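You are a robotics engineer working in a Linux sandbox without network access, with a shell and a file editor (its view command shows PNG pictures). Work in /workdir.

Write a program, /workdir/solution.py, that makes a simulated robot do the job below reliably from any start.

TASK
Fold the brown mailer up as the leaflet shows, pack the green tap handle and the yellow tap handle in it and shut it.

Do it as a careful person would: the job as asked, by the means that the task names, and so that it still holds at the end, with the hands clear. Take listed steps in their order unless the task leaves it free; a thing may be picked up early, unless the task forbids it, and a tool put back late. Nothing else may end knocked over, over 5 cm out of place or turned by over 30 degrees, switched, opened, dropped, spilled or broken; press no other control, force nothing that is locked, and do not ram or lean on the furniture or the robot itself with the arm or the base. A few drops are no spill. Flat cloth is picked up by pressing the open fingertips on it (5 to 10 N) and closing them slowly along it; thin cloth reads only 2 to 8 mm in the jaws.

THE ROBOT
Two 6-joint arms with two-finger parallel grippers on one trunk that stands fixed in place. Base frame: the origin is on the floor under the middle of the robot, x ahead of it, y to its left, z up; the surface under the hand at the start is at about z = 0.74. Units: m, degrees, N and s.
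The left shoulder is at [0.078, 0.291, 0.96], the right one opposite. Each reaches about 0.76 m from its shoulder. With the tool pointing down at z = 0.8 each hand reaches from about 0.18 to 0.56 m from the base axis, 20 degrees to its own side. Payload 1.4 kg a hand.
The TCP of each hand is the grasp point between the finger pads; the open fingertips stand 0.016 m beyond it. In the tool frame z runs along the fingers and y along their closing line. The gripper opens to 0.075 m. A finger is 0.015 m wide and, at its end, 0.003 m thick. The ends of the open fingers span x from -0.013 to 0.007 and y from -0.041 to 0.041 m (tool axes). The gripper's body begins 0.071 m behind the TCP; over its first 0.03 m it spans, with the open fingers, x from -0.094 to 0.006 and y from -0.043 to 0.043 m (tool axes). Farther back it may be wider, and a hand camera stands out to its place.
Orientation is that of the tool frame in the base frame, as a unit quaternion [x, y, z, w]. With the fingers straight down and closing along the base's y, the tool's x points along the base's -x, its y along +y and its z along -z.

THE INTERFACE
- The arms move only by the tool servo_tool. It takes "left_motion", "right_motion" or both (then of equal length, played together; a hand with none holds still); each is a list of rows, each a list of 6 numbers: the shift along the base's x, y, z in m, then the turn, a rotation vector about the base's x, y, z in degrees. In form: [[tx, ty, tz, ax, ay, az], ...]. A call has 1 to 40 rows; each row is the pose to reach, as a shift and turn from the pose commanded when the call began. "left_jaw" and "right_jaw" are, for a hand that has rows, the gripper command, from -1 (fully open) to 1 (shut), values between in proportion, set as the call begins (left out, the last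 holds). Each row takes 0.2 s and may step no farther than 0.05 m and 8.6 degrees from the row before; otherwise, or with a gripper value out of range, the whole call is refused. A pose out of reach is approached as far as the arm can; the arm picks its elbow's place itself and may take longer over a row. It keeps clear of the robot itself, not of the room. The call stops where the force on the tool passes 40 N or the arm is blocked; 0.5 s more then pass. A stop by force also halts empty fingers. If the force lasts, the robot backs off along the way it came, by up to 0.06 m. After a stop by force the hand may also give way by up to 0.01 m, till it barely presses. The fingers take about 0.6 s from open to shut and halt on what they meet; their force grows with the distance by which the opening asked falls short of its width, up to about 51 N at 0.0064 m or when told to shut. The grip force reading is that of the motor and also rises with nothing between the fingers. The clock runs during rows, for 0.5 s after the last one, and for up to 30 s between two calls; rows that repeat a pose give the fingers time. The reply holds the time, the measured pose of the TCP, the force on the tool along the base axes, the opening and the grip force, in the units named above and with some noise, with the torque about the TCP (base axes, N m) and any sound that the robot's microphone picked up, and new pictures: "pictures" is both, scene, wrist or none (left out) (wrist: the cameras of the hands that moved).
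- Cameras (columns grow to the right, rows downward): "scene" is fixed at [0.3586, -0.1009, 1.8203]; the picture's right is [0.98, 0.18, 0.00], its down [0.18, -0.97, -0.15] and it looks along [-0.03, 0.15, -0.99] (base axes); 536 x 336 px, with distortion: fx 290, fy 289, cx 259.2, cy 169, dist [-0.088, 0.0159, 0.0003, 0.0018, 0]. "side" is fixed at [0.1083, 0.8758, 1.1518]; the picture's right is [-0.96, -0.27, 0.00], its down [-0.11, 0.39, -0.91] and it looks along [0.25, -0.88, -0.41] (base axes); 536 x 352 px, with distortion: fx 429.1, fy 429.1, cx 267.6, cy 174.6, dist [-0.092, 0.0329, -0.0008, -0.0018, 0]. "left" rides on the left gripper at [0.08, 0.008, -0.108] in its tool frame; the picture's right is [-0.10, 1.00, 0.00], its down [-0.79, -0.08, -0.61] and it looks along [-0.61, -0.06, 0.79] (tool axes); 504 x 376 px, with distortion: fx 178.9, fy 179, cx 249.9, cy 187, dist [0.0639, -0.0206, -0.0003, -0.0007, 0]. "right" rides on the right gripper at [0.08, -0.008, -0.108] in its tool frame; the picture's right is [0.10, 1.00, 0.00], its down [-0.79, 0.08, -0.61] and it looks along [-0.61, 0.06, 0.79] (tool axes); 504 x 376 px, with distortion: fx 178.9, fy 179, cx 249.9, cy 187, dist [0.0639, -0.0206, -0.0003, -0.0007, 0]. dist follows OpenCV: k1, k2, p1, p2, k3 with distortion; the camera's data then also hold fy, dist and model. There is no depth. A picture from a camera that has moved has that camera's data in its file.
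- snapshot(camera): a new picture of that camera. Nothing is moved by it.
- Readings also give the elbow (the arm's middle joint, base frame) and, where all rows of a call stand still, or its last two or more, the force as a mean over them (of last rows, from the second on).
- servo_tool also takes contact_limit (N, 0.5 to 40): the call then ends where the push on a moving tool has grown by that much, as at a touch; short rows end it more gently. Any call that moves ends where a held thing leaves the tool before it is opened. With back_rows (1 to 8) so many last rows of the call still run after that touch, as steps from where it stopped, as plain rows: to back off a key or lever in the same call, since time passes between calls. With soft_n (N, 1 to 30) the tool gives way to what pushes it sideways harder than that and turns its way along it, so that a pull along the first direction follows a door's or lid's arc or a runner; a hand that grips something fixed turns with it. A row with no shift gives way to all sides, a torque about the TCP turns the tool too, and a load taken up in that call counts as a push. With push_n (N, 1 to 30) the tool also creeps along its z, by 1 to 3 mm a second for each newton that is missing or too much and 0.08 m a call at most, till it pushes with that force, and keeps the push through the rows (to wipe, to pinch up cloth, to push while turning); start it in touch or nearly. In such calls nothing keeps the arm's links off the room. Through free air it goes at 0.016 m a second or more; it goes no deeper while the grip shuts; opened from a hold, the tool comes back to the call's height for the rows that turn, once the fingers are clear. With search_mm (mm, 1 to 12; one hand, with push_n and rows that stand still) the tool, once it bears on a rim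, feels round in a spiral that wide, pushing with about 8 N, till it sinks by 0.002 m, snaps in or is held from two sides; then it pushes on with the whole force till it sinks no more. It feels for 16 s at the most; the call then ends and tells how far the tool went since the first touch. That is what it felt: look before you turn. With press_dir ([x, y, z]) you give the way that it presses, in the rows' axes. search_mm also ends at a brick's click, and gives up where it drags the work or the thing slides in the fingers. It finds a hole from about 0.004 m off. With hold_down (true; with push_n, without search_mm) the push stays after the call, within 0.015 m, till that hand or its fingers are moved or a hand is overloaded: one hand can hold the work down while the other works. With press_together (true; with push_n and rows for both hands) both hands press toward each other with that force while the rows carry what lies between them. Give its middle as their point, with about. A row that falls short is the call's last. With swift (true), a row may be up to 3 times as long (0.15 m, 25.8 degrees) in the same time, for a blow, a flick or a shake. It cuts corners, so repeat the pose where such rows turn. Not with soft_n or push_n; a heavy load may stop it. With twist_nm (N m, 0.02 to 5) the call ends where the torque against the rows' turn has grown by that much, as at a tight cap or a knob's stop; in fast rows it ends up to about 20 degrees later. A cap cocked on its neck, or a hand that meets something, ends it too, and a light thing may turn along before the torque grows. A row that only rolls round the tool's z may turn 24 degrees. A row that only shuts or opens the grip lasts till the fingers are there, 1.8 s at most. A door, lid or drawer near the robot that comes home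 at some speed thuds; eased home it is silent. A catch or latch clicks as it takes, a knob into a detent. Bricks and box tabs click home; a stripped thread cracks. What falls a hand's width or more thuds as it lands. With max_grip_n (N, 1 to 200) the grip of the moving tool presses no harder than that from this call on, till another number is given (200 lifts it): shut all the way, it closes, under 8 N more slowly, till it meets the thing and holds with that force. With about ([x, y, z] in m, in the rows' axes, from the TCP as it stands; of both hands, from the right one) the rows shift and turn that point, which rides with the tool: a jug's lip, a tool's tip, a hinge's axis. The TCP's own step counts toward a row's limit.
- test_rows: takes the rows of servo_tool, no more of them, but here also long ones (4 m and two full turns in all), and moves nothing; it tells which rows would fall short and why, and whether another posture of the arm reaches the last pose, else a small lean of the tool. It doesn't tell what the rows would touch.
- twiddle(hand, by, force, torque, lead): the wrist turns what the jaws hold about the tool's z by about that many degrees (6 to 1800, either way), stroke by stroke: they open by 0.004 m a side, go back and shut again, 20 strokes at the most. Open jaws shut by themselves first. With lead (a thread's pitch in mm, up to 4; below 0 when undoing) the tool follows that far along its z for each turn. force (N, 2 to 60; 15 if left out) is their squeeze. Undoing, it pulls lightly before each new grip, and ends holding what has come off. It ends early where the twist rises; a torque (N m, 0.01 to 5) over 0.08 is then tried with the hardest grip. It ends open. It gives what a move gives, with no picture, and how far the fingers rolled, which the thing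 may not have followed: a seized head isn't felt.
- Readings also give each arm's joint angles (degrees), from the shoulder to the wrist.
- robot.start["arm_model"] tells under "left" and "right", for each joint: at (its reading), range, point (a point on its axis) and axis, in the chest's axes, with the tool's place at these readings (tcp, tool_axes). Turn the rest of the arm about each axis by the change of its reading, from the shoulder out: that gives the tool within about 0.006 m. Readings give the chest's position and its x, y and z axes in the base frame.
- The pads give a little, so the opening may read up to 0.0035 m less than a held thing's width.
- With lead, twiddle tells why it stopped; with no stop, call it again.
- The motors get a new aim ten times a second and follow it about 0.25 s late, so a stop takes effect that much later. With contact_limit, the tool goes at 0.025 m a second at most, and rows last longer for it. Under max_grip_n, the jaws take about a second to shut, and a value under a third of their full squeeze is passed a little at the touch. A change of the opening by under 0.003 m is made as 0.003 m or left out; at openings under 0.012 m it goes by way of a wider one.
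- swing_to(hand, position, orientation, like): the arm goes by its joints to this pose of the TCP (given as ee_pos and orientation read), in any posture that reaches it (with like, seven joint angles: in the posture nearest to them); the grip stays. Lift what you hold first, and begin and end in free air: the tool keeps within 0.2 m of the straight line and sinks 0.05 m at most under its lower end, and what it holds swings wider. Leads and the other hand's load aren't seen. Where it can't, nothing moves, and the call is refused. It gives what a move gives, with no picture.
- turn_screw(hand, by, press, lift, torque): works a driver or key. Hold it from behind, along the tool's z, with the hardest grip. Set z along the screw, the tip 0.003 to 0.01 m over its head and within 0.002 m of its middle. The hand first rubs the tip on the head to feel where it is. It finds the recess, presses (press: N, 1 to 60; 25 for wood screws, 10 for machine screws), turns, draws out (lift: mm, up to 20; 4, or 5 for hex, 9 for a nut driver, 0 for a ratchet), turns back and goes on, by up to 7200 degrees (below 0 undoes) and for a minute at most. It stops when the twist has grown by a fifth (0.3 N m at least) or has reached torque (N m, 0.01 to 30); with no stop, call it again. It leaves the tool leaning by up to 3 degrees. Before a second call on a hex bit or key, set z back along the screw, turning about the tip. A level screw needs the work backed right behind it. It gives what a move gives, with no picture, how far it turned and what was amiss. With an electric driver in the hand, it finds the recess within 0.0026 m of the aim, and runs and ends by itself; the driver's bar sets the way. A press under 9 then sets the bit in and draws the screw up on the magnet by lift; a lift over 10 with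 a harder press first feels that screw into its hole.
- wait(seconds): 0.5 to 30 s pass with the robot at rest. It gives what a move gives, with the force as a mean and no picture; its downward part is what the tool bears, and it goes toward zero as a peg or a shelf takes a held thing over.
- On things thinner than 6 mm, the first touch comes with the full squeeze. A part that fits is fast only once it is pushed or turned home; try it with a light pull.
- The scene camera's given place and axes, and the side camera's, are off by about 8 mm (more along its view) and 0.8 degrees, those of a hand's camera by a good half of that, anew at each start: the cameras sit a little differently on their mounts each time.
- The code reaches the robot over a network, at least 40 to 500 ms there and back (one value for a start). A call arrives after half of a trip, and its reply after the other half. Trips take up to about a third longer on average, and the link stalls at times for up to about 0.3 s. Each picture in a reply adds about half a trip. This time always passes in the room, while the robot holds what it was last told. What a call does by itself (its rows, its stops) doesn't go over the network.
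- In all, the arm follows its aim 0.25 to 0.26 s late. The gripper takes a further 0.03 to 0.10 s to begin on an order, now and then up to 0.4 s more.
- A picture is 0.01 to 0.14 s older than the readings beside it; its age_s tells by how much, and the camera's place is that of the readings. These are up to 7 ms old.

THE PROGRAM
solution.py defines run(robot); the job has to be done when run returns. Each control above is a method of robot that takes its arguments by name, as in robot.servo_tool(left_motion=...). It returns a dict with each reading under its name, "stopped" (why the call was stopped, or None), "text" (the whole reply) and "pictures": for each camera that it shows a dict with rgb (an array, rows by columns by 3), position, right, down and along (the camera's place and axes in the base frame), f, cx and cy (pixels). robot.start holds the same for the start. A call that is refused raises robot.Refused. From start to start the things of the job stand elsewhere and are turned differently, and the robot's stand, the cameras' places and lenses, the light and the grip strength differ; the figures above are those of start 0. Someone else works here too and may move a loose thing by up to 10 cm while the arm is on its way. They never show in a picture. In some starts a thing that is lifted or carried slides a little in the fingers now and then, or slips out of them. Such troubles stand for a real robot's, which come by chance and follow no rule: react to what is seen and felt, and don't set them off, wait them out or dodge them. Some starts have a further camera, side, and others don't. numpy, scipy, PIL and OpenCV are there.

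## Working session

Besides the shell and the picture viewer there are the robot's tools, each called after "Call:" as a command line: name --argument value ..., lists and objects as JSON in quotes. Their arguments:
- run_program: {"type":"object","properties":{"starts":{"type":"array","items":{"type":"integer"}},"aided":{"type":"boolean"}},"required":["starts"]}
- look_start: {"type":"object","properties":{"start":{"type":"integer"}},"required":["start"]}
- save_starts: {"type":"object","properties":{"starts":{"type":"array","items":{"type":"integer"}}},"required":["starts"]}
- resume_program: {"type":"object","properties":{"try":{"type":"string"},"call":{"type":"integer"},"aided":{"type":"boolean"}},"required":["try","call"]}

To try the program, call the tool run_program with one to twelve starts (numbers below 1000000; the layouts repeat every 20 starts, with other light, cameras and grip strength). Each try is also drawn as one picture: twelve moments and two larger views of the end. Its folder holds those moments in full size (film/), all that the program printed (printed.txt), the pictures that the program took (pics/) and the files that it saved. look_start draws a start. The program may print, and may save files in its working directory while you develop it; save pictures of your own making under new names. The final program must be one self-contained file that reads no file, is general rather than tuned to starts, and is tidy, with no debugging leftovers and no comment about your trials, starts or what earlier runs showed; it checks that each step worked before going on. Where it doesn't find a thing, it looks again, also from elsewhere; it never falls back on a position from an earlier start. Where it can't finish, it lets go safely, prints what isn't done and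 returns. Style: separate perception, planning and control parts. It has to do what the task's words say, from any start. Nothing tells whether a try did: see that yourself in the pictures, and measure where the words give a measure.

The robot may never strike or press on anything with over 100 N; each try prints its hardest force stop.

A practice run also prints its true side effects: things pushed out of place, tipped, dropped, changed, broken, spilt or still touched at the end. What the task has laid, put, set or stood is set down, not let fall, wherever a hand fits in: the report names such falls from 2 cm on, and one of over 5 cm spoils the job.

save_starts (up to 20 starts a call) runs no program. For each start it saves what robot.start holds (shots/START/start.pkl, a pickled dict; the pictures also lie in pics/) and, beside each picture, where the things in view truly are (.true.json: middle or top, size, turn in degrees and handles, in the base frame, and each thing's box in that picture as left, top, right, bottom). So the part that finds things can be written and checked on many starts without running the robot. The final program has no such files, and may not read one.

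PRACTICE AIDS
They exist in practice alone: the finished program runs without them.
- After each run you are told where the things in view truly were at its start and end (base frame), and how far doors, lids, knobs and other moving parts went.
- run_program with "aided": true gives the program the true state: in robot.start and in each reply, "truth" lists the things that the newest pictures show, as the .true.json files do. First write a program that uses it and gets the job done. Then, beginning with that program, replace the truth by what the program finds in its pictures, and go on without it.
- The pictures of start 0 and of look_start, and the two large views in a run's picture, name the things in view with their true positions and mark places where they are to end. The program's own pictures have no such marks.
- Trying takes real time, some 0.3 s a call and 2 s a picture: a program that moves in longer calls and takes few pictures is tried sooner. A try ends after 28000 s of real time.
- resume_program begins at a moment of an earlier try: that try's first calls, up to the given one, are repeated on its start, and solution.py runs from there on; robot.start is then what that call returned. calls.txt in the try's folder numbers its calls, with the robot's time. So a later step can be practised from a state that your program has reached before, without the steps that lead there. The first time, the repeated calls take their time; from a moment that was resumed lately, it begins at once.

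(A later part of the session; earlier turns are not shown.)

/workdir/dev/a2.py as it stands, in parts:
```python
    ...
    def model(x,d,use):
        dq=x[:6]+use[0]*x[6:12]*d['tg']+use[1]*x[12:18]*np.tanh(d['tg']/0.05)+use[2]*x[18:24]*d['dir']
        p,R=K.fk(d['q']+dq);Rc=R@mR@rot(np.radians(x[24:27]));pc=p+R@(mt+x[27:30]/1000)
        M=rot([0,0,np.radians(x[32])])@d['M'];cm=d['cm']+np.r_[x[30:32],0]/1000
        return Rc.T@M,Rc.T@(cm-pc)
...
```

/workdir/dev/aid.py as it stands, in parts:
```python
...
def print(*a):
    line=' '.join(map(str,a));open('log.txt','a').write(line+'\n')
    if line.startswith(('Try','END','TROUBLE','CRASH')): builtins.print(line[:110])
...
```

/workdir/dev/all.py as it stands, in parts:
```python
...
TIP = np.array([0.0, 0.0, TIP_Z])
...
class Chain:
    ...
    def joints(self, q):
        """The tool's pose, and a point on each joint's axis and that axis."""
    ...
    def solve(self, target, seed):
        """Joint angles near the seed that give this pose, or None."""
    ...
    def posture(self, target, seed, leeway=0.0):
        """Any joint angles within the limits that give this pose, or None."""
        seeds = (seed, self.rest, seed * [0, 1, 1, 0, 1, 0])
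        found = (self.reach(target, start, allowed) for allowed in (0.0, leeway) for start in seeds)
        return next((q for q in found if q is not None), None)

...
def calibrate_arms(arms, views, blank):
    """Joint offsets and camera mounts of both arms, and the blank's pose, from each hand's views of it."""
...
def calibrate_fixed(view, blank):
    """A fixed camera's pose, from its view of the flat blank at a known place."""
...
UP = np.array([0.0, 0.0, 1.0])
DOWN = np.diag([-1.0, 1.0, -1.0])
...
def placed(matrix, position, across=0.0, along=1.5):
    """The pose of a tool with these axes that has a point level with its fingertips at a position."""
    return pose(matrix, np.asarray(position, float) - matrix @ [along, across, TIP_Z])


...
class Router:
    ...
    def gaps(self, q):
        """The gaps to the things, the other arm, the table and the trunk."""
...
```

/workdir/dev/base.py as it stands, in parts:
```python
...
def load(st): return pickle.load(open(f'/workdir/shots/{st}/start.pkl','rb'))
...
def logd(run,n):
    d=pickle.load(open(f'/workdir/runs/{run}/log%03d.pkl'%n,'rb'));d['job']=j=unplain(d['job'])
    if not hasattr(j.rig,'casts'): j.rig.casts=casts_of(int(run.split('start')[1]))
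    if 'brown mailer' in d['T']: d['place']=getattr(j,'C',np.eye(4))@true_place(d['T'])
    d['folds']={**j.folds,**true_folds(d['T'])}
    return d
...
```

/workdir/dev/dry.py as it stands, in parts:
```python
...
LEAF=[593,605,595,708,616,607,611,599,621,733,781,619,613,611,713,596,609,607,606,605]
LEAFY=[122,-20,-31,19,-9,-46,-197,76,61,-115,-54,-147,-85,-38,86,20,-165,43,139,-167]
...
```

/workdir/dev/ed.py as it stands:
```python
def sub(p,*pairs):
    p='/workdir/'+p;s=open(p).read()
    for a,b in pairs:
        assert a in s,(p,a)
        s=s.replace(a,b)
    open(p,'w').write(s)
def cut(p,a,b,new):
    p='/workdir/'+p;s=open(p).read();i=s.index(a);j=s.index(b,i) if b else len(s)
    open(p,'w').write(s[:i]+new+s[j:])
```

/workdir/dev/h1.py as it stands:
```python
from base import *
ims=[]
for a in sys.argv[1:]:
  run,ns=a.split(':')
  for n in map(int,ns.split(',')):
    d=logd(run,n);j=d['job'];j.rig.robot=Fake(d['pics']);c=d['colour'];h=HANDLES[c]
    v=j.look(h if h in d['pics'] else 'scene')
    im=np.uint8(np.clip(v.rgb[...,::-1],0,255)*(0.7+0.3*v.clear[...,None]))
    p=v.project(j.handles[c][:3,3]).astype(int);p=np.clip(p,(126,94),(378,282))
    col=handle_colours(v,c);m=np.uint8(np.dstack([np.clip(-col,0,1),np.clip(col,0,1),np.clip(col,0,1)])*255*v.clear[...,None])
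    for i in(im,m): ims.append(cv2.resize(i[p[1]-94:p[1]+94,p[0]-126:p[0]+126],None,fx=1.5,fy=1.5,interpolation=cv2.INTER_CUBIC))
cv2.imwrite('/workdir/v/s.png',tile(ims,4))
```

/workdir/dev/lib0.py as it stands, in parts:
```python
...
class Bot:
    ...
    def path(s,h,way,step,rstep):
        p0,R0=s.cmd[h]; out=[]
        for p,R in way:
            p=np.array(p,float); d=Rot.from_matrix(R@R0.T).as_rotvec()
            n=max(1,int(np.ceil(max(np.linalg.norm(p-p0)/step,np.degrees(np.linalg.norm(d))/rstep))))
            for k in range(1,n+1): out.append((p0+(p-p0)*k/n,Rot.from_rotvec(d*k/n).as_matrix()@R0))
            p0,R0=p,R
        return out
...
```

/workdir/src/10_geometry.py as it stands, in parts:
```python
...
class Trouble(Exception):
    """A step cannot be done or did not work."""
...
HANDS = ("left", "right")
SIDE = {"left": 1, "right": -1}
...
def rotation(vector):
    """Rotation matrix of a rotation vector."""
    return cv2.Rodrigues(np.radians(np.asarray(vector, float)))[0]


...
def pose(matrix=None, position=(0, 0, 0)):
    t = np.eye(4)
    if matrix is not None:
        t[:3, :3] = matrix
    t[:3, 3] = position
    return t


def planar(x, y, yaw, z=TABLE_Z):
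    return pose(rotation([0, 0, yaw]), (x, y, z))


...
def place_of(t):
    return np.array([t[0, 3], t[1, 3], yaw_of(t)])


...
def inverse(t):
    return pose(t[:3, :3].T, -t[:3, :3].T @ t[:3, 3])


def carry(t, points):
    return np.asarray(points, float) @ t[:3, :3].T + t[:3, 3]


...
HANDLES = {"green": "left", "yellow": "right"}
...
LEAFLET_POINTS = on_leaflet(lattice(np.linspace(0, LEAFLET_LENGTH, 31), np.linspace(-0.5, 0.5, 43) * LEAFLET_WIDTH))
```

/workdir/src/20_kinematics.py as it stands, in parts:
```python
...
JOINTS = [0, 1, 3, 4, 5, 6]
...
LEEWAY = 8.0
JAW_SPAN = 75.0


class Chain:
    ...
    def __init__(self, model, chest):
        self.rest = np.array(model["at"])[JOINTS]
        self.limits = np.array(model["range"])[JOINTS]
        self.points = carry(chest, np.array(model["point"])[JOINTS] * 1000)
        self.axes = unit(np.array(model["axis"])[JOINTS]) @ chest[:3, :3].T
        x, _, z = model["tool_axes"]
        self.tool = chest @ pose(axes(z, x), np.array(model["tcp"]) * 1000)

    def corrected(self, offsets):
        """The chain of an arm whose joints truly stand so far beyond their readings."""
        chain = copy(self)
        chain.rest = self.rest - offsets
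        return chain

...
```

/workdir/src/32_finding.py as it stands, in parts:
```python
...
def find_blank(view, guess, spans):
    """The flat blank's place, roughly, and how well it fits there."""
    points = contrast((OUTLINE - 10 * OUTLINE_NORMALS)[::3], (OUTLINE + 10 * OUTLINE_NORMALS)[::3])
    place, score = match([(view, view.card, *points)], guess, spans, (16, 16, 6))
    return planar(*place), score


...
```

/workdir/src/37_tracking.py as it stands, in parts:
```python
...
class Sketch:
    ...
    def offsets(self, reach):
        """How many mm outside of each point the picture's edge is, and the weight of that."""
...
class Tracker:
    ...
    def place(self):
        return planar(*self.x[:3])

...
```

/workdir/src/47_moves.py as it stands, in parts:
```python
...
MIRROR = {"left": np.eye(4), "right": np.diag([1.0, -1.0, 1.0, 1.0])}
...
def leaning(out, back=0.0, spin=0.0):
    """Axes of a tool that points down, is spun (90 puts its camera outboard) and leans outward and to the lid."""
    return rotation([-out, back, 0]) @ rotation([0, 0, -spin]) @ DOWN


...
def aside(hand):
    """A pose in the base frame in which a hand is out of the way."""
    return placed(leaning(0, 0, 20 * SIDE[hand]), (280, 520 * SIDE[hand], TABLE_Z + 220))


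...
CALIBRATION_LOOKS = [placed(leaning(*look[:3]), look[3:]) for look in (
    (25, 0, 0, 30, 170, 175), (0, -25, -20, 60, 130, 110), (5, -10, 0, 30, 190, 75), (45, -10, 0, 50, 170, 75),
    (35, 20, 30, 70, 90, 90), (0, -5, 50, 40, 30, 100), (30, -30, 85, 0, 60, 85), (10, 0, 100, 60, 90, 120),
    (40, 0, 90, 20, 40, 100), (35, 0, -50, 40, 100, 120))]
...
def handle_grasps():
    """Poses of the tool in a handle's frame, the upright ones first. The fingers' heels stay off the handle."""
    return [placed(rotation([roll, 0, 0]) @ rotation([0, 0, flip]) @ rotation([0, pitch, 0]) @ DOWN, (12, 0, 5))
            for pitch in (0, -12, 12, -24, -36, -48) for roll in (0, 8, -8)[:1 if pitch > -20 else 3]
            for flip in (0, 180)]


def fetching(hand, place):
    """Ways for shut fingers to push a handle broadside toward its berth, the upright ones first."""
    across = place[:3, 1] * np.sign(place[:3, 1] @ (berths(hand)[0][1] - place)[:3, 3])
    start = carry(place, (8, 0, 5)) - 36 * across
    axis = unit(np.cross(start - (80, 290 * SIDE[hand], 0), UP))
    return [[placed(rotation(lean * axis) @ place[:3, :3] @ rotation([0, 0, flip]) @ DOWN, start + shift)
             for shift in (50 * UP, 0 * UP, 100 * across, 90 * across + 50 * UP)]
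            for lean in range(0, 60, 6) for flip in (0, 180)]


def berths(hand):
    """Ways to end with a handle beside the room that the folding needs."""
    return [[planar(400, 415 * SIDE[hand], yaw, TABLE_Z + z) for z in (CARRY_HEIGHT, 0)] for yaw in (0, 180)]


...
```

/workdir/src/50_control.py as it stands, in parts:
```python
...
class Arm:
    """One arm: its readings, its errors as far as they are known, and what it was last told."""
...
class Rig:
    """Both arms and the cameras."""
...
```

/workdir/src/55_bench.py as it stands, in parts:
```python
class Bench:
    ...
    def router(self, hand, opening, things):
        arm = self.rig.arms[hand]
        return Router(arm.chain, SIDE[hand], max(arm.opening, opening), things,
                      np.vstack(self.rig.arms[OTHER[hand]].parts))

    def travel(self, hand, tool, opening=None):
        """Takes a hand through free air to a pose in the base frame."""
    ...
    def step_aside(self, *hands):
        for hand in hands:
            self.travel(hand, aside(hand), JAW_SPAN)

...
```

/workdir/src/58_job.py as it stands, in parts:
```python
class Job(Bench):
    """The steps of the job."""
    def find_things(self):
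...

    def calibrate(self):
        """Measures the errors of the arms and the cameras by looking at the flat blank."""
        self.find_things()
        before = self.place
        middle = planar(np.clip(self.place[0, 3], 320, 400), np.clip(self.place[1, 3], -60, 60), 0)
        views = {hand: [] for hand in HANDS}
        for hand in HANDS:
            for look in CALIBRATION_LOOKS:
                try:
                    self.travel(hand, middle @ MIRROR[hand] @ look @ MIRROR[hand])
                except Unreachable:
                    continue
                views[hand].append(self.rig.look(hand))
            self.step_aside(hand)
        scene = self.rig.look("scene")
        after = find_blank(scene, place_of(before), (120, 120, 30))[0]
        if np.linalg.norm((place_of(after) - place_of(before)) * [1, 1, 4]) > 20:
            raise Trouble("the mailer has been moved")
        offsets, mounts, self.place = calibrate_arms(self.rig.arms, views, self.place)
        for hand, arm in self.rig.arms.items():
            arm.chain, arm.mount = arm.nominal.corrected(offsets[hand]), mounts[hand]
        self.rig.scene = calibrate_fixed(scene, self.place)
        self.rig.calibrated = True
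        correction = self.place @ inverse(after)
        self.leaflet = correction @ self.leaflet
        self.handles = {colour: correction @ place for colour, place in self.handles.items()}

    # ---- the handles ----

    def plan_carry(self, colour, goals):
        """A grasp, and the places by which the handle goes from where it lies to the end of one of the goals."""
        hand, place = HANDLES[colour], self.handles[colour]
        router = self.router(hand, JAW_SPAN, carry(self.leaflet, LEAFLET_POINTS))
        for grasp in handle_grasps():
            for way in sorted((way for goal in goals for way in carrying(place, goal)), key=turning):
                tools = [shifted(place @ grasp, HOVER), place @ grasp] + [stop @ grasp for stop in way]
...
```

```bash
cd /workdir/runs; cut -c1-260 092_start230/log.txt; echo; cut -c1-330 092_start250/log.txt
```

```text
== 0 find the things and calibrate the arms call 0 t 0
cal: place off [-1.14 10.98  0.87] leaflet [773.83 -52.74   2.9 ]
== 1 lay the handles aside call 50 t 87
2 green [686.0, 313.0, -129.0] off [-4.8, 1.3, 0.4]
3 green [691.0, 315.0, -129.0] off [-0.3, 3.5, 0.4]
  pinch the green handle 0.0
Try 1 to lay the handles aside: the left fingers did not get hold of the green handle.
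  at ['park_handles:2003', 'move_handle:1977', 'pick:1961', 'pinch:2510', 'pinch:1850']
  state 
5 take_stock c73 [510.6, -129.2, -151.2] d[0, 0, 0] e[-0.2, -0.2, -0.0] fit155  | 
Try 2 to lay the handles aside: the green handle is nowhere to be seen.
  at ['park_handles:2003', 'move_handle:1977', 'pick:1947', 'locate:2507', 'locate:1787', 'search:1778']
  state 
TROUBLE 1 lay the handles aside

== 0 find the things and calibrate the arms call 0 t 0
  STOP stopped in row 11 (left hand): the arm was blocked; the commanded pose is now the measured one
Try 1 to find the things and calibrate the arms: a move ended early: stopped in row 11 (left hand): the arm was blocked; the commanded pose is now the measured one.
  at ['calibrate:2482', 'calibrate:1900', 'travel:1753', 'move:2470', 'move:1625', 'play:1666']
  state 
cal: place off [-0.44  9.05  0.7 ] leaflet [778.42 -47.26   3.08]
== 1 lay the handles aside call 77 t 152
4 green [688.0, 310.0, -129.0] off [-5.3, 0.7, 0.5]
5 green [696.0, 316.0, -128.0] off [2.4, 6.5, 1.8]
Try 1 to lay the handles aside: the green handle is out of reach.
  at ['park_handles:2003', 'move_handle:1977', 'pick:1950', 'fetch:1937']
  state 
7 take_stock c94 [511.2, -131.1, -151.3] d[0, 0, 0] e[-0.4, -0.2, -0.0] fit163  | 
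8 green [689.0, 313.0, -128.0] off [-4.4, 3.5, 1.8]
9 green [755.0, 304.0, 49.0] off [61.5, -4.9, 178.0]
Try 2 to lay the handles aside: the green handle is out of reach.
  at ['park_handles:2003', 'move_handle:1977', 'pick:1950', 'fetch:1937']
  state 
  STOP stopped in row 3 (left hand): the force on the tool passed its limit at 40 N (the readings are from 
TROUBLE 1 lay the handles aside
```

View /workdir/runs/092_start250/film.png

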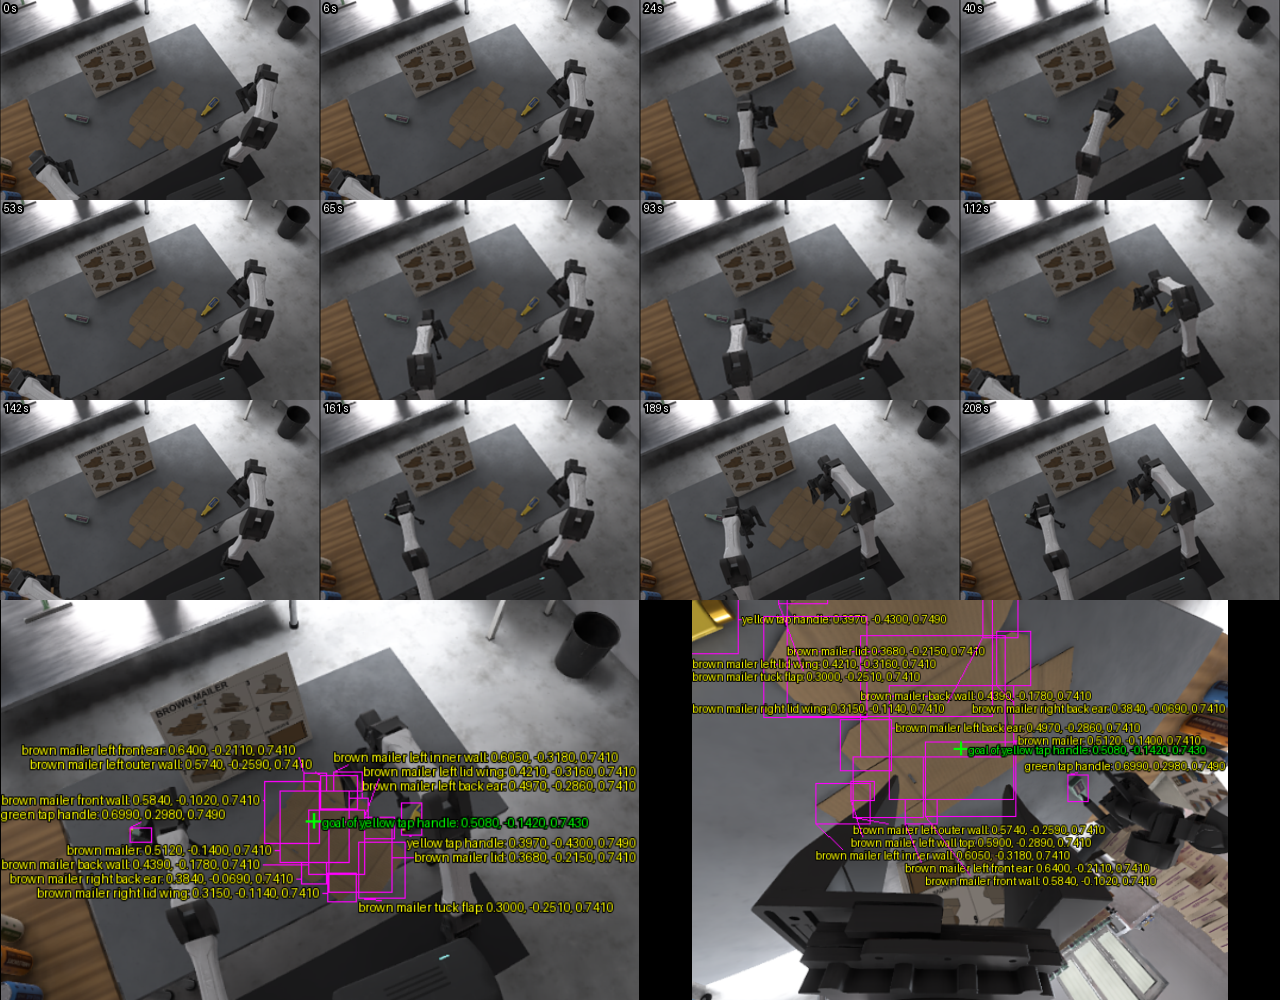

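```bash
cd /workdir; cat src/35_calibration.py; cd dev; python3 - <<'E'
from base import *
for run,n in(('092_start230',3),('092_start250',5),('092_start250',9)):
    d=logd(run,n);j=d['job'];a=j.rig.arms['left'];print(run,n,a.q.round(),'off',(a.nominal.rest-a.chain.rest).round(1),carry(a.pose,TIP).round(),a.pose[:3,2])
    r=j.router('left',0,carry(j.leaflet,LEAFLET_POINTS))
    if n==5:
      for k,w in enumerate(fetching('left',j.handles['green'])):
        q=a.chain.posture(w[0],a.q)
        if q is None: continue
        out=[]
        for t in w:
            q=None if q is None else a.chain.solve(t,q)
            out.append(None if q is None else (q.round().astype(int).tolist(),r.gaps(q)[2].round()))
        print(k//2*6,k%2,out[:3])
d=logd('092_start250',2);a=d['job'].rig.arms['left'];print(a.q.round(),carry(a.pose,TIP).round(),a.goal.round())
E
python3 h1.py 092_start230:3 092_start250:5,8,9
```

```text
def fit_arms(arms, sightings, fingers, blank):
    """Joint offsets and camera mounts of both arms, and the blank's pose, from the hands' views of it.

    A sighting is a hand, its joint readings, the blank's pose in its camera and the weight of that pose.
    """
    spread = np.r_[np.tile(np.r_[[3.0] * 6, [4.0] * 3, [0.3] * 3], 2), [30.0] * 3]

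    def unpack(x):
        parts = dict(zip(HANDS, (x[:12], x[12:24])))
        mounts = {hand: shifted(arms[hand].mount, p[6:9]) @ pose(rotation(p[9:])) for hand, p in parts.items()}
        return parts, mounts, blank @ planar(*x[24:], z=0)

    def residuals(x):
        parts, mounts, place = unpack(x)
        out = [x / spread] + [(parts[hand][6:9] - fingers[hand]) / 1.0 for hand in HANDS]
        for hand, joints, seen, weight in sightings:
            camera = arms[hand].chain.forward(joints + parts[hand][:6]) @ mounts[hand]
            out.append(weight @ pose_error(inverse(camera) @ place @ inverse(seen)))
        return np.concatenate(out)

    fit = least_squares(residuals, np.zeros(27), loss="soft_l1")
    fit = least_squares(residuals, fit.x, loss="cauchy", f_scale=2.0)
    parts, mounts, place = unpack(fit.x)
    misfits = np.sqrt((fit.fun[33:].reshape(-1, 6) ** 2).mean(axis=1))
    return {hand: p[:6] for hand, p in parts.items()}, mounts, place, misfits


def calibrate_arms(arms, views, blank):
    """Joint offsets and camera mounts of both arms, and the blank's pose, from each hand's views of it."""
    fingers = {hand: find_fingers(views[hand], arms[hand].mount) for hand in HANDS}
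    looks = [(hand, view) for hand in HANDS for view in views[hand]]
    guesses = [inverse(view.pose) @ find_blank(view, place_of(blank), (80, 80, 12))[0] for _, view in looks]
    for reaches in ((14, 8, 4, 2, 2), (6, 3, 2, 2)):
        aligned = [align_blank(view, guess, reaches) for (_, view), guess in zip(looks, guesses)]
        sightings = [(hand, view.joints, seen, weight)
                     for (hand, view), (seen, weight, count) in zip(looks, aligned) if count > 60]
        offsets, mounts, blank, misfits = fit_arms(arms, sightings, fingers, blank)
        guesses = [inverse(arms[hand].chain.forward(view.joints + offsets[hand]) @ mounts[hand]) @ blank
                   for hand, view in looks]
    for hand in HANDS:
        if sum(misfit < 2 for sighting, misfit in zip(sightings, misfits) if sighting[0] == hand) < 5:
            raise Trouble(f"the {hand} hand's camera does not make the blank out")
    return offsets, mounts, blank


def calibrate_fixed(view, blank):
    """A fixed camera's pose, from its view of the flat blank at a known place."""
    def camera(x):
        return pose(rotation(x[:3]) @ view.given[:3, :3], view.given[:3, 3] + x[3:])

    def residuals(x):
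        off = ((view.pixels(carry(inverse(camera(x)) @ blank, points)) - pixels) * normals).sum(axis=1)
        return np.r_[0.3 * off, 0.3 * x[:3] / 0.8, 0.3 * x[3:] / 10]

    x, seen = np.zeros(6), inverse(view.pose) @ find_blank(view, place_of(blank), (64, 64, 12))[0]
    for reach in (3, 2, 2):
        points, pixels, normals = find_outline(view, seen, reach)
        x = least_squares(residuals, least_squares(residuals, x).x, loss="soft_l1", f_scale=0.2).x
        seen = inverse(camera(x)) @ blank
    return camera(x)


092_start230 3 [  9.  70.  36.  41. 128.  51.] off [-1.   1.1 -1.3  3.9  0.8 -3.4] [679. 301. 821.] [ 0.47  0.57 -0.67]
092_start250 5 [ 10.  73.  31.  44. 129.  52.] off [-1.   1.2 -1.6  4.3  0.7 -3.5] [677. 300. 809.] [ 0.45  0.58 -0.68]
36 1 [([-1, 78, 23, 39, 88, 54], np.float64(36.0)), ([-1, 80, 30, 29, 88, 54], np.float64(-14.0)), ([-9, 57, 79, 5, 83, 48], np.float64(-14.0))]
42 1 [([-1, 66, 51, 17, 87, 54], np.float64(33.0)), ([-1, 71, 53, 10, 87, 54], np.float64(-17.0)), ([-9, 54, 88, -7, 82, 49], np.float64(-17.0))]
48 1 [([-2, 61, 65, 2, 87, 54], np.float64(30.0)), ([-2, 67, 65, -4, 87, 54], np.float64(-20.0)), ([-9, 53, 95, -20, 81, 49], np.float64(-20.0))]
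54 1 [([-2, 59, 74, -11, 87, 55], np.float64(28.0)), ([-2, 66, 74, -17, 87, 55], np.float64(-22.0)), ([-10, 54, 101, -32, 80, 50], np.float64(-22.0))]
092_start250 9 [  9.  75.  21.  49. 129.  54.] off [-1.   1.2 -1.6  4.3  0.7 -3.5] [691. 301. 843.] [ 0.49  0.58 -0.65]
[ 44.  79.   1.  83.  91. -26.] [470. -65. 854.] [ 44.  79.   1.  83.  91. -26.]Traceback (most recent call last):
  File "/workdir/dev/h1.py", line 10, in <module>
    col=handle_colours(v,c);m=np.uint8(np.dstack([np.clip(-col,0,1),np.clip(col,0,1),np.clip(col,0,1)])*255*v.clear[...,None])
                                                          ^^^^
TypeError: bad operand type for unary -: 'tuple'
```

View /workdir/v/s.png

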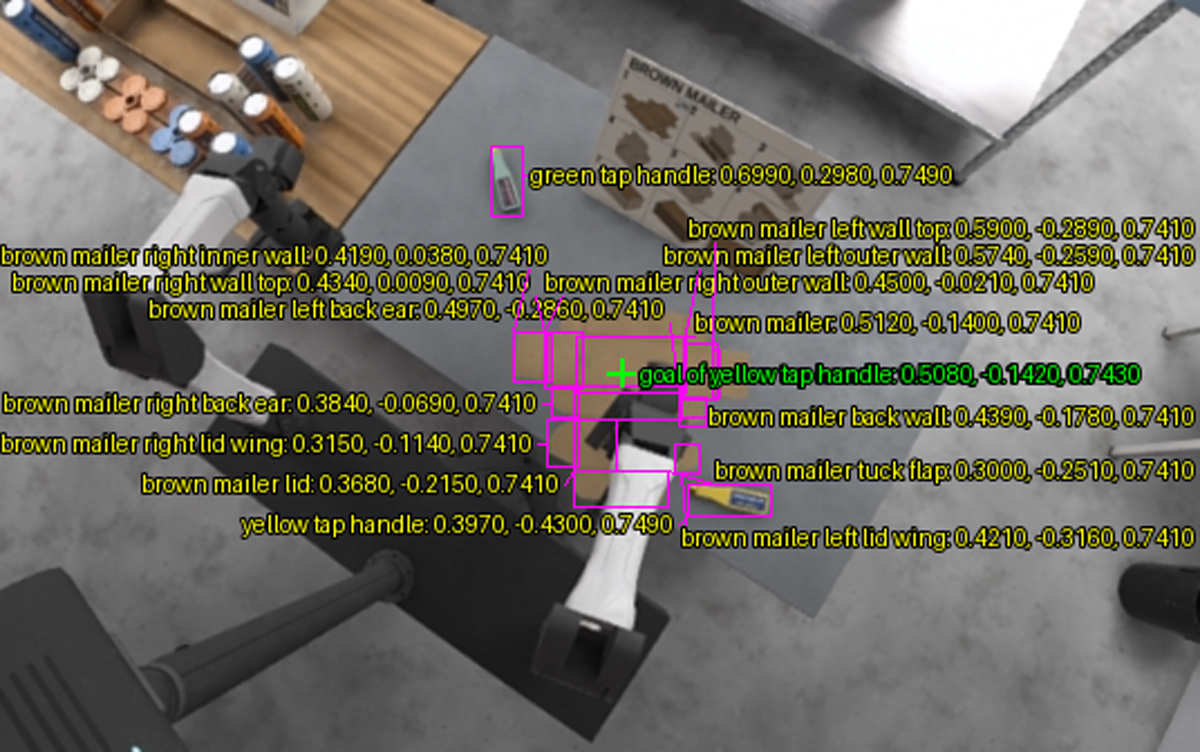

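```bash
cd /workdir/dev; sed -i 's/col=handle_colours(v,c);/col=np.subtract(*handle_colours(v,c));/' h1.py; python3 h1.py 092_start230:3 092_start250:5,8,9; python3 - <<'E'
from base import *
import json
S=load(10);a=Arm('left',S)
for e in range(0,36,4):
    q=a.q.copy();q[2]=e;_,p,_=a.chain.joints(q);print(e,round(np.linalg.norm(p[3]-p[1]),1),end='; ')
print()
from dry import LEAF,LEAFY
for st in range(20):
    S=load(st);T={}
    for f in glob.glob(f'/workdir/shots/{st}/pics/*.true.json'):
        for x in json.load(open(f))['things']: T[x['name']]=x
    class F: start=S
    j=Job(Rig(F));j.leaflet=planar(LEAF[st],LEAFY[st],0);out=[]
    for h,a in j.rig.arms.items(): a.q=a.chain.posture(aside(h),a.q)
    for c,h in HANDLES.items():
        j.handles[c]=planar(*np.array(T[c+' tap handle']['centre'][:2])*1000,T[c+' tap handle']['yaw'])
        g,w=j.plan_carry(c,berths(h))
        out.append(None if g is None else (g[:3,2].round(1).tolist(),round(j.rig.arms[h].chain.posture(j.handles[c]@g,j.rig.arms[h].q)[2])))
    if any(o is None or o[0][2]>-1 or o[1]<40 for o in out): print(st,out)
E
```

```text
0 512.5; 4 514.3; 8 515.5; 12 516.1; 16 516.1; 20 515.4; 24 514.1; 28 512.2; 32 509.6; 
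10 [None, ([0.0, 0.0, -1.0], 98)]
14 [([0.0, 0.0, -1.0], 60), ([0.4, 0.0, -0.9], 48)]
```

View /workdir/v/s.png

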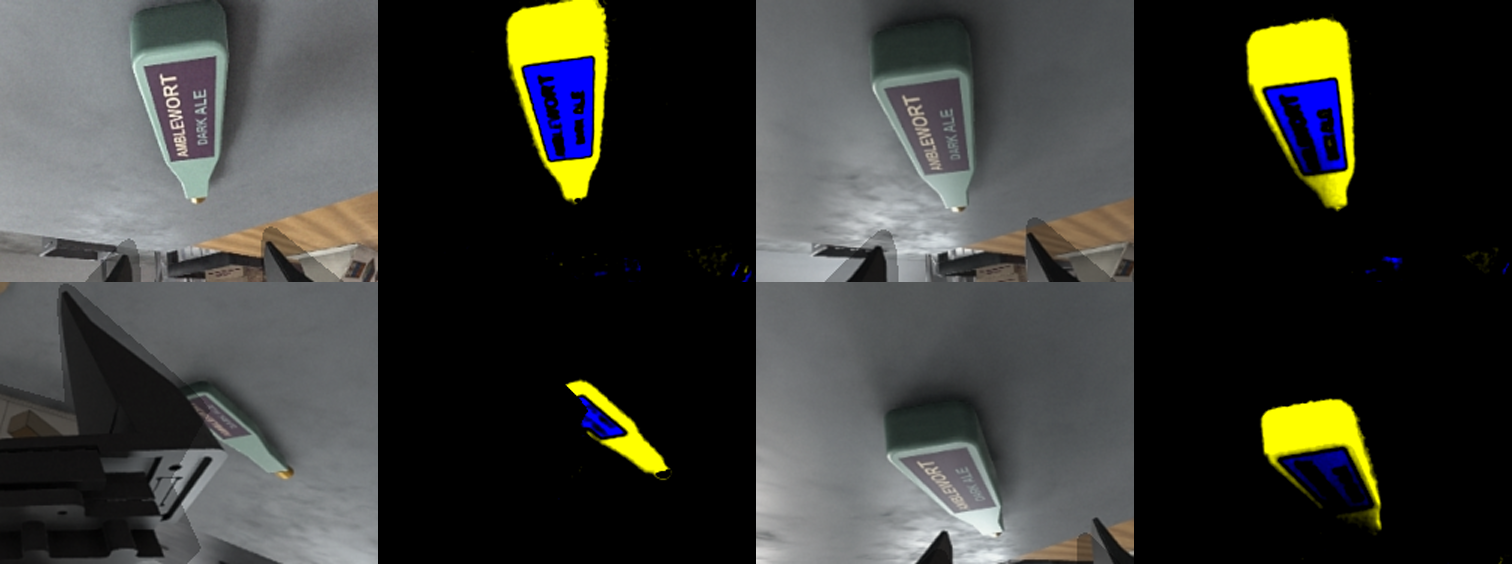

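```bash
cd /workdir; cat > /tmp/e.py <<'E'
import sys;sys.path.insert(0,'/workdir/dev')
from ed import *
sub('src/20_kinematics.py',('''        self.limits = np.array(model["range"])[JOINTS]
''','''        self.limits = np.array(model["range"], float)[JOINTS]
        self.limits[2, 0] = LEAST_ELBOW
'''),("JAW_SPAN = 75.0\n","JAW_SPAN = 75.0\nLEAST_ELBOW = 20.0  # the arm is straight at 14 degrees\n"))
cut('src/47_moves.py','    start = carry(place, (8, 0, 5))','def berths(','''    start = carry(place, (8, 0, 5)) - 42 * across
    bearing = np.degrees(np.arctan2(start[1] - 290 * SIDE[hand], start[0] - 80))
    return [[placed(rotation([0, 0, bearing]) @ leaning(0, -lean, spin), start + shift)
             for shift in (50 * UP, 0 * UP, 110 * across, 100 * across + 50 * UP)]
            for lean in range(0, 60, 6) for spin in (90 * SIDE[hand], -90 * SIDE[hand])]


''')
sub('src/47_moves.py',("for pitch in (0, -12, 12, -24, -36, -48) for roll in (0, 8, -8)[:1 if pitch > -20 else 3]\n            for flip in (0, 180)]","for pitch in (0, -12, 12, -24) for flip in (0, 180)]"),
("rotation([roll, 0, 0]) @ rotation([0, 0, flip]) @ rotation([0, pitch, 0]) @ DOWN","rotation([0, 0, flip]) @ rotation([0, pitch, 0]) @ DOWN"))
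cut('src/58_job.py','    def calibrate(self):','    # ---- the handles','''    def calibrate(self):
        """Measures the errors of the arms and the cameras by looking at the flat blank."""
        before = self.place
        middle = planar(np.clip(self.place[0, 3], 320, 380), np.clip(self.place[1, 3], -60, 60), 0)
        views = {hand: [] for hand in HANDS}
        for hand in HANDS:
            for look in CALIBRATION_LOOKS:
                with suppress(Unreachable):
                    self.travel(hand, middle @ MIRROR[hand] @ look @ MIRROR[hand])
                    views[hand].append(self.rig.look(hand))
            self.step_aside(hand)
        scene = self.rig.look("scene")
        after = find_blank(scene, place_of(before), (120, 120, 30))[0]
        if distance(before, after) > 20:
            raise Trouble("the mailer has been moved")
        offsets, mounts, self.place = calibrate_arms(self.rig.arms, views, self.place)
        for hand, arm in self.rig.arms.items():
            arm.chain, arm.mount = arm.chain.corrected(offsets[hand]), mounts[hand]
        self.rig.scene = calibrate_fixed(scene, self.place)
        self.calibrated_at = self.place
        correction = self.place @ inverse(after)
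        self.leaflet = correction @ self.leaflet
        self.handles = {colour: correction @ place for colour, place in self.handles.items()}

    def take_bearings(self):
        self.find_things()
        self.calibrate()

''')
E
python3 /tmp/e.py; grep -n "calibrated" src/*.py dev/aid.py; sed -n '1,140p' src/10_geometry.py
```

```text
src/50_control.py:114:        self.calibrated = False
src/58_job.py:38:        self.calibrated_at = self.place
src/58_job.py:528:            if attempt > 1 and job.rig.calibrated:
import re
from contextlib import suppress
from copy import copy
from functools import cached_property, lru_cache

import cv2
import numpy as np
from scipy.ndimage import gaussian_filter1d, map_coordinates
from scipy.optimize import least_squares
from scipy.sparse.csgraph import dijkstra
from scipy.spatial import ConvexHull, cKDTree


class Trouble(Exception):
    """A step cannot be done or did not work."""


class Unreachable(Trouble):
    """An arm cannot get to a pose."""


# ======================================================================================
# Geometry: lengths in mm, angles in degrees, poses as 4 x 4 matrices
# ======================================================================================

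HANDS = ("left", "right")
SIDE = {"left": 1, "right": -1}
OTHER = {"left": "right", "right": "left"}
TABLE_Z = 740.0


def sin(angle):
    return np.sin(np.radians(angle))


def cos(angle):
    return np.cos(np.radians(angle))


def wrap(angle):
    return (angle + 180.0) % 360.0 - 180.0


def unit(v):
    v = np.asarray(v, float)
    return v / (np.linalg.norm(v, axis=-1, keepdims=True) + 1e-12)


def rotation(vector):
    """Rotation matrix of a rotation vector."""
    return cv2.Rodrigues(np.radians(np.asarray(vector, float)))[0]


def rotation_vector(matrix):
    m = matrix[:3, :3]
    v = np.array([m[2, 1] - m[1, 2], m[0, 2] - m[2, 0], m[1, 0] - m[0, 1]]) / 2
    s, c = np.linalg.norm(v), (np.trace(m) - 1) / 2
    if c < -0.99:
        return np.degrees(cv2.Rodrigues(np.ascontiguousarray(m))[0].ravel())
    return np.degrees(v * (np.arctan2(s, c) / s if s > 1e-9 else 1.0))


def pose(matrix=None, position=(0, 0, 0)):
    t = np.eye(4)
    if matrix is not None:
        t[:3, :3] = matrix
    t[:3, 3] = position
    return t


def planar(x, y, yaw, z=TABLE_Z):
    return pose(rotation([0, 0, yaw]), (x, y, z))


def yaw_of(t):
    return np.degrees(np.arctan2(t[1, 0], t[0, 0]))


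def place_of(t):
    return np.array([t[0, 3], t[1, 3], yaw_of(t)])


def turn_about(point, vector):
    r = rotation(vector)
    return pose(r, point - r @ point)


def inverse(t):
    return pose(t[:3, :3].T, -t[:3, :3].T @ t[:3, 3])


def carry(t, points):
    return np.asarray(points, float) @ t[:3, :3].T + t[:3, 3]


def axes(z, x):
    """Tool axes with the fingers along z and the flat side of the fingers toward x."""
    z = unit(z)
    x = unit(np.asarray(x, float) - z * np.dot(x, z))
    return np.stack([x, np.cross(z, x), z], axis=1)


# ======================================================================================
# The mailer. Its frame: origin on the table under the middle of the floor panel,
# x toward the lid, y along the long side, z up.
# ======================================================================================

CARD = 3.0
FRONT_X, BACK_X, LID_X, TUCK_X, BLANK_END = -51.5, 51.5, 112.6, 212.2, 266.5
EAR_Y, WING_Y, OUTER_Y, TOP_Y, INNER_Y, RIM_Y = 99.9, 91.9, 103.3, 164.3, 171.1, 230.0
FRONT_EDGE = -113.0
CUT, FOLD = True, False


def mailer_panels():
    """name: (parent, point on the crease, axis of the crease, outline), parents first."""
    def whole(half, closing):
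        back = [(x, -y, half[i - 1][2] if i else closing) for i, (x, y, _) in enumerate(half)]
        return half + back[::-1]

    panels = {
        "floor": (None, None, None, whole([(FRONT_X, OUTER_Y, FOLD), (BACK_X, OUTER_Y, FOLD)], FOLD)),
        "front": ("floor", (FRONT_X, 0), (0, 1), whole(
            [(-102.5, 2, CUT), (-104, 5.5, CUT), (-107.5, 9.3, CUT), (FRONT_EDGE, 11, CUT),
             (FRONT_EDGE, EAR_Y, FOLD), (FRONT_X, EAR_Y, FOLD)], CUT)),
        "back": ("floor", (BACK_X, 0), (0, -1), whole([(BACK_X, EAR_Y, FOLD), (LID_X, EAR_Y, FOLD)], FOLD)),
        "lid": ("back", (LID_X, 0), (0, -1), whole([(LID_X, WING_Y, FOLD), (TUCK_X, WING_Y, FOLD)], FOLD)),
        "tuck": ("lid", (TUCK_X, 0), (0, -1), whole(
            [(TUCK_X, 88.5, CUT), (248, 88.5, CUT), (256, 85, CUT), (263, 78, CUT), (BLANK_END, 68, CUT)], FOLD)),
    }
    sided = {
        "front ear": ("front", EAR_Y, [(-111.5, EAR_Y, CUT), (-111, 123, CUT), (-96, 146, CUT), (-58, 146, CUT),
                                       (-55, 143, CUT), (-55, EAR_Y, FOLD)]),
        "back ear": ("back", EAR_Y, [(55, EAR_Y, CUT), (55, 143, CUT), (58, 146, CUT), (95, 146, CUT),
                                     (109.5, 124, CUT), (110.5, EAR_Y, FOLD)]),
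        "wing": ("lid", WING_Y, [(115, WING_Y, CUT), (116, 101, CUT), (120, 112, CUT), (127, 122, CUT),
                                 (137, 131, CUT), (147, 138, CUT), (157, 144, CUT), (187, 144, CUT),
                                 (205.5, WING_Y, FOLD)]),
        "outer": ("floor", OUTER_Y, [(-52.5, OUTER_Y, CUT), (-52.5, TOP_Y, FOLD), (52.5, TOP_Y, CUT),
                                     (52.5, OUTER_Y, FOLD)]),
```

```bash
cd /workdir; ls; wc -l src/*; cat mk.sh
```

```text
dev
mk.sh
pics
runs
shots
solution.py
src
src_bak_0030
start0
tab.py
v
   214 src/10_geometry.py
   164 src/20_kinematics.py
   223 src/30_perception.py
    91 src/32_finding.py
    62 src/35_calibration.py
   184 src/37_tracking.py
    63 src/40_planning.py
    91 src/45_routes.py
   383 src/47_moves.py
   228 src/50_control.py
   170 src/55_bench.py
   545 src/58_job.py
  2418 total
#!/bin/bash
# mk.sh "python settings" : the dev build
cd /workdir; cat src/[1-5]*.py dev/lib.py dev/aid.py > solution.py; echo "$1" >> solution.py; python3 -c "import ast;ast.parse(open('solution.py').read())"
```

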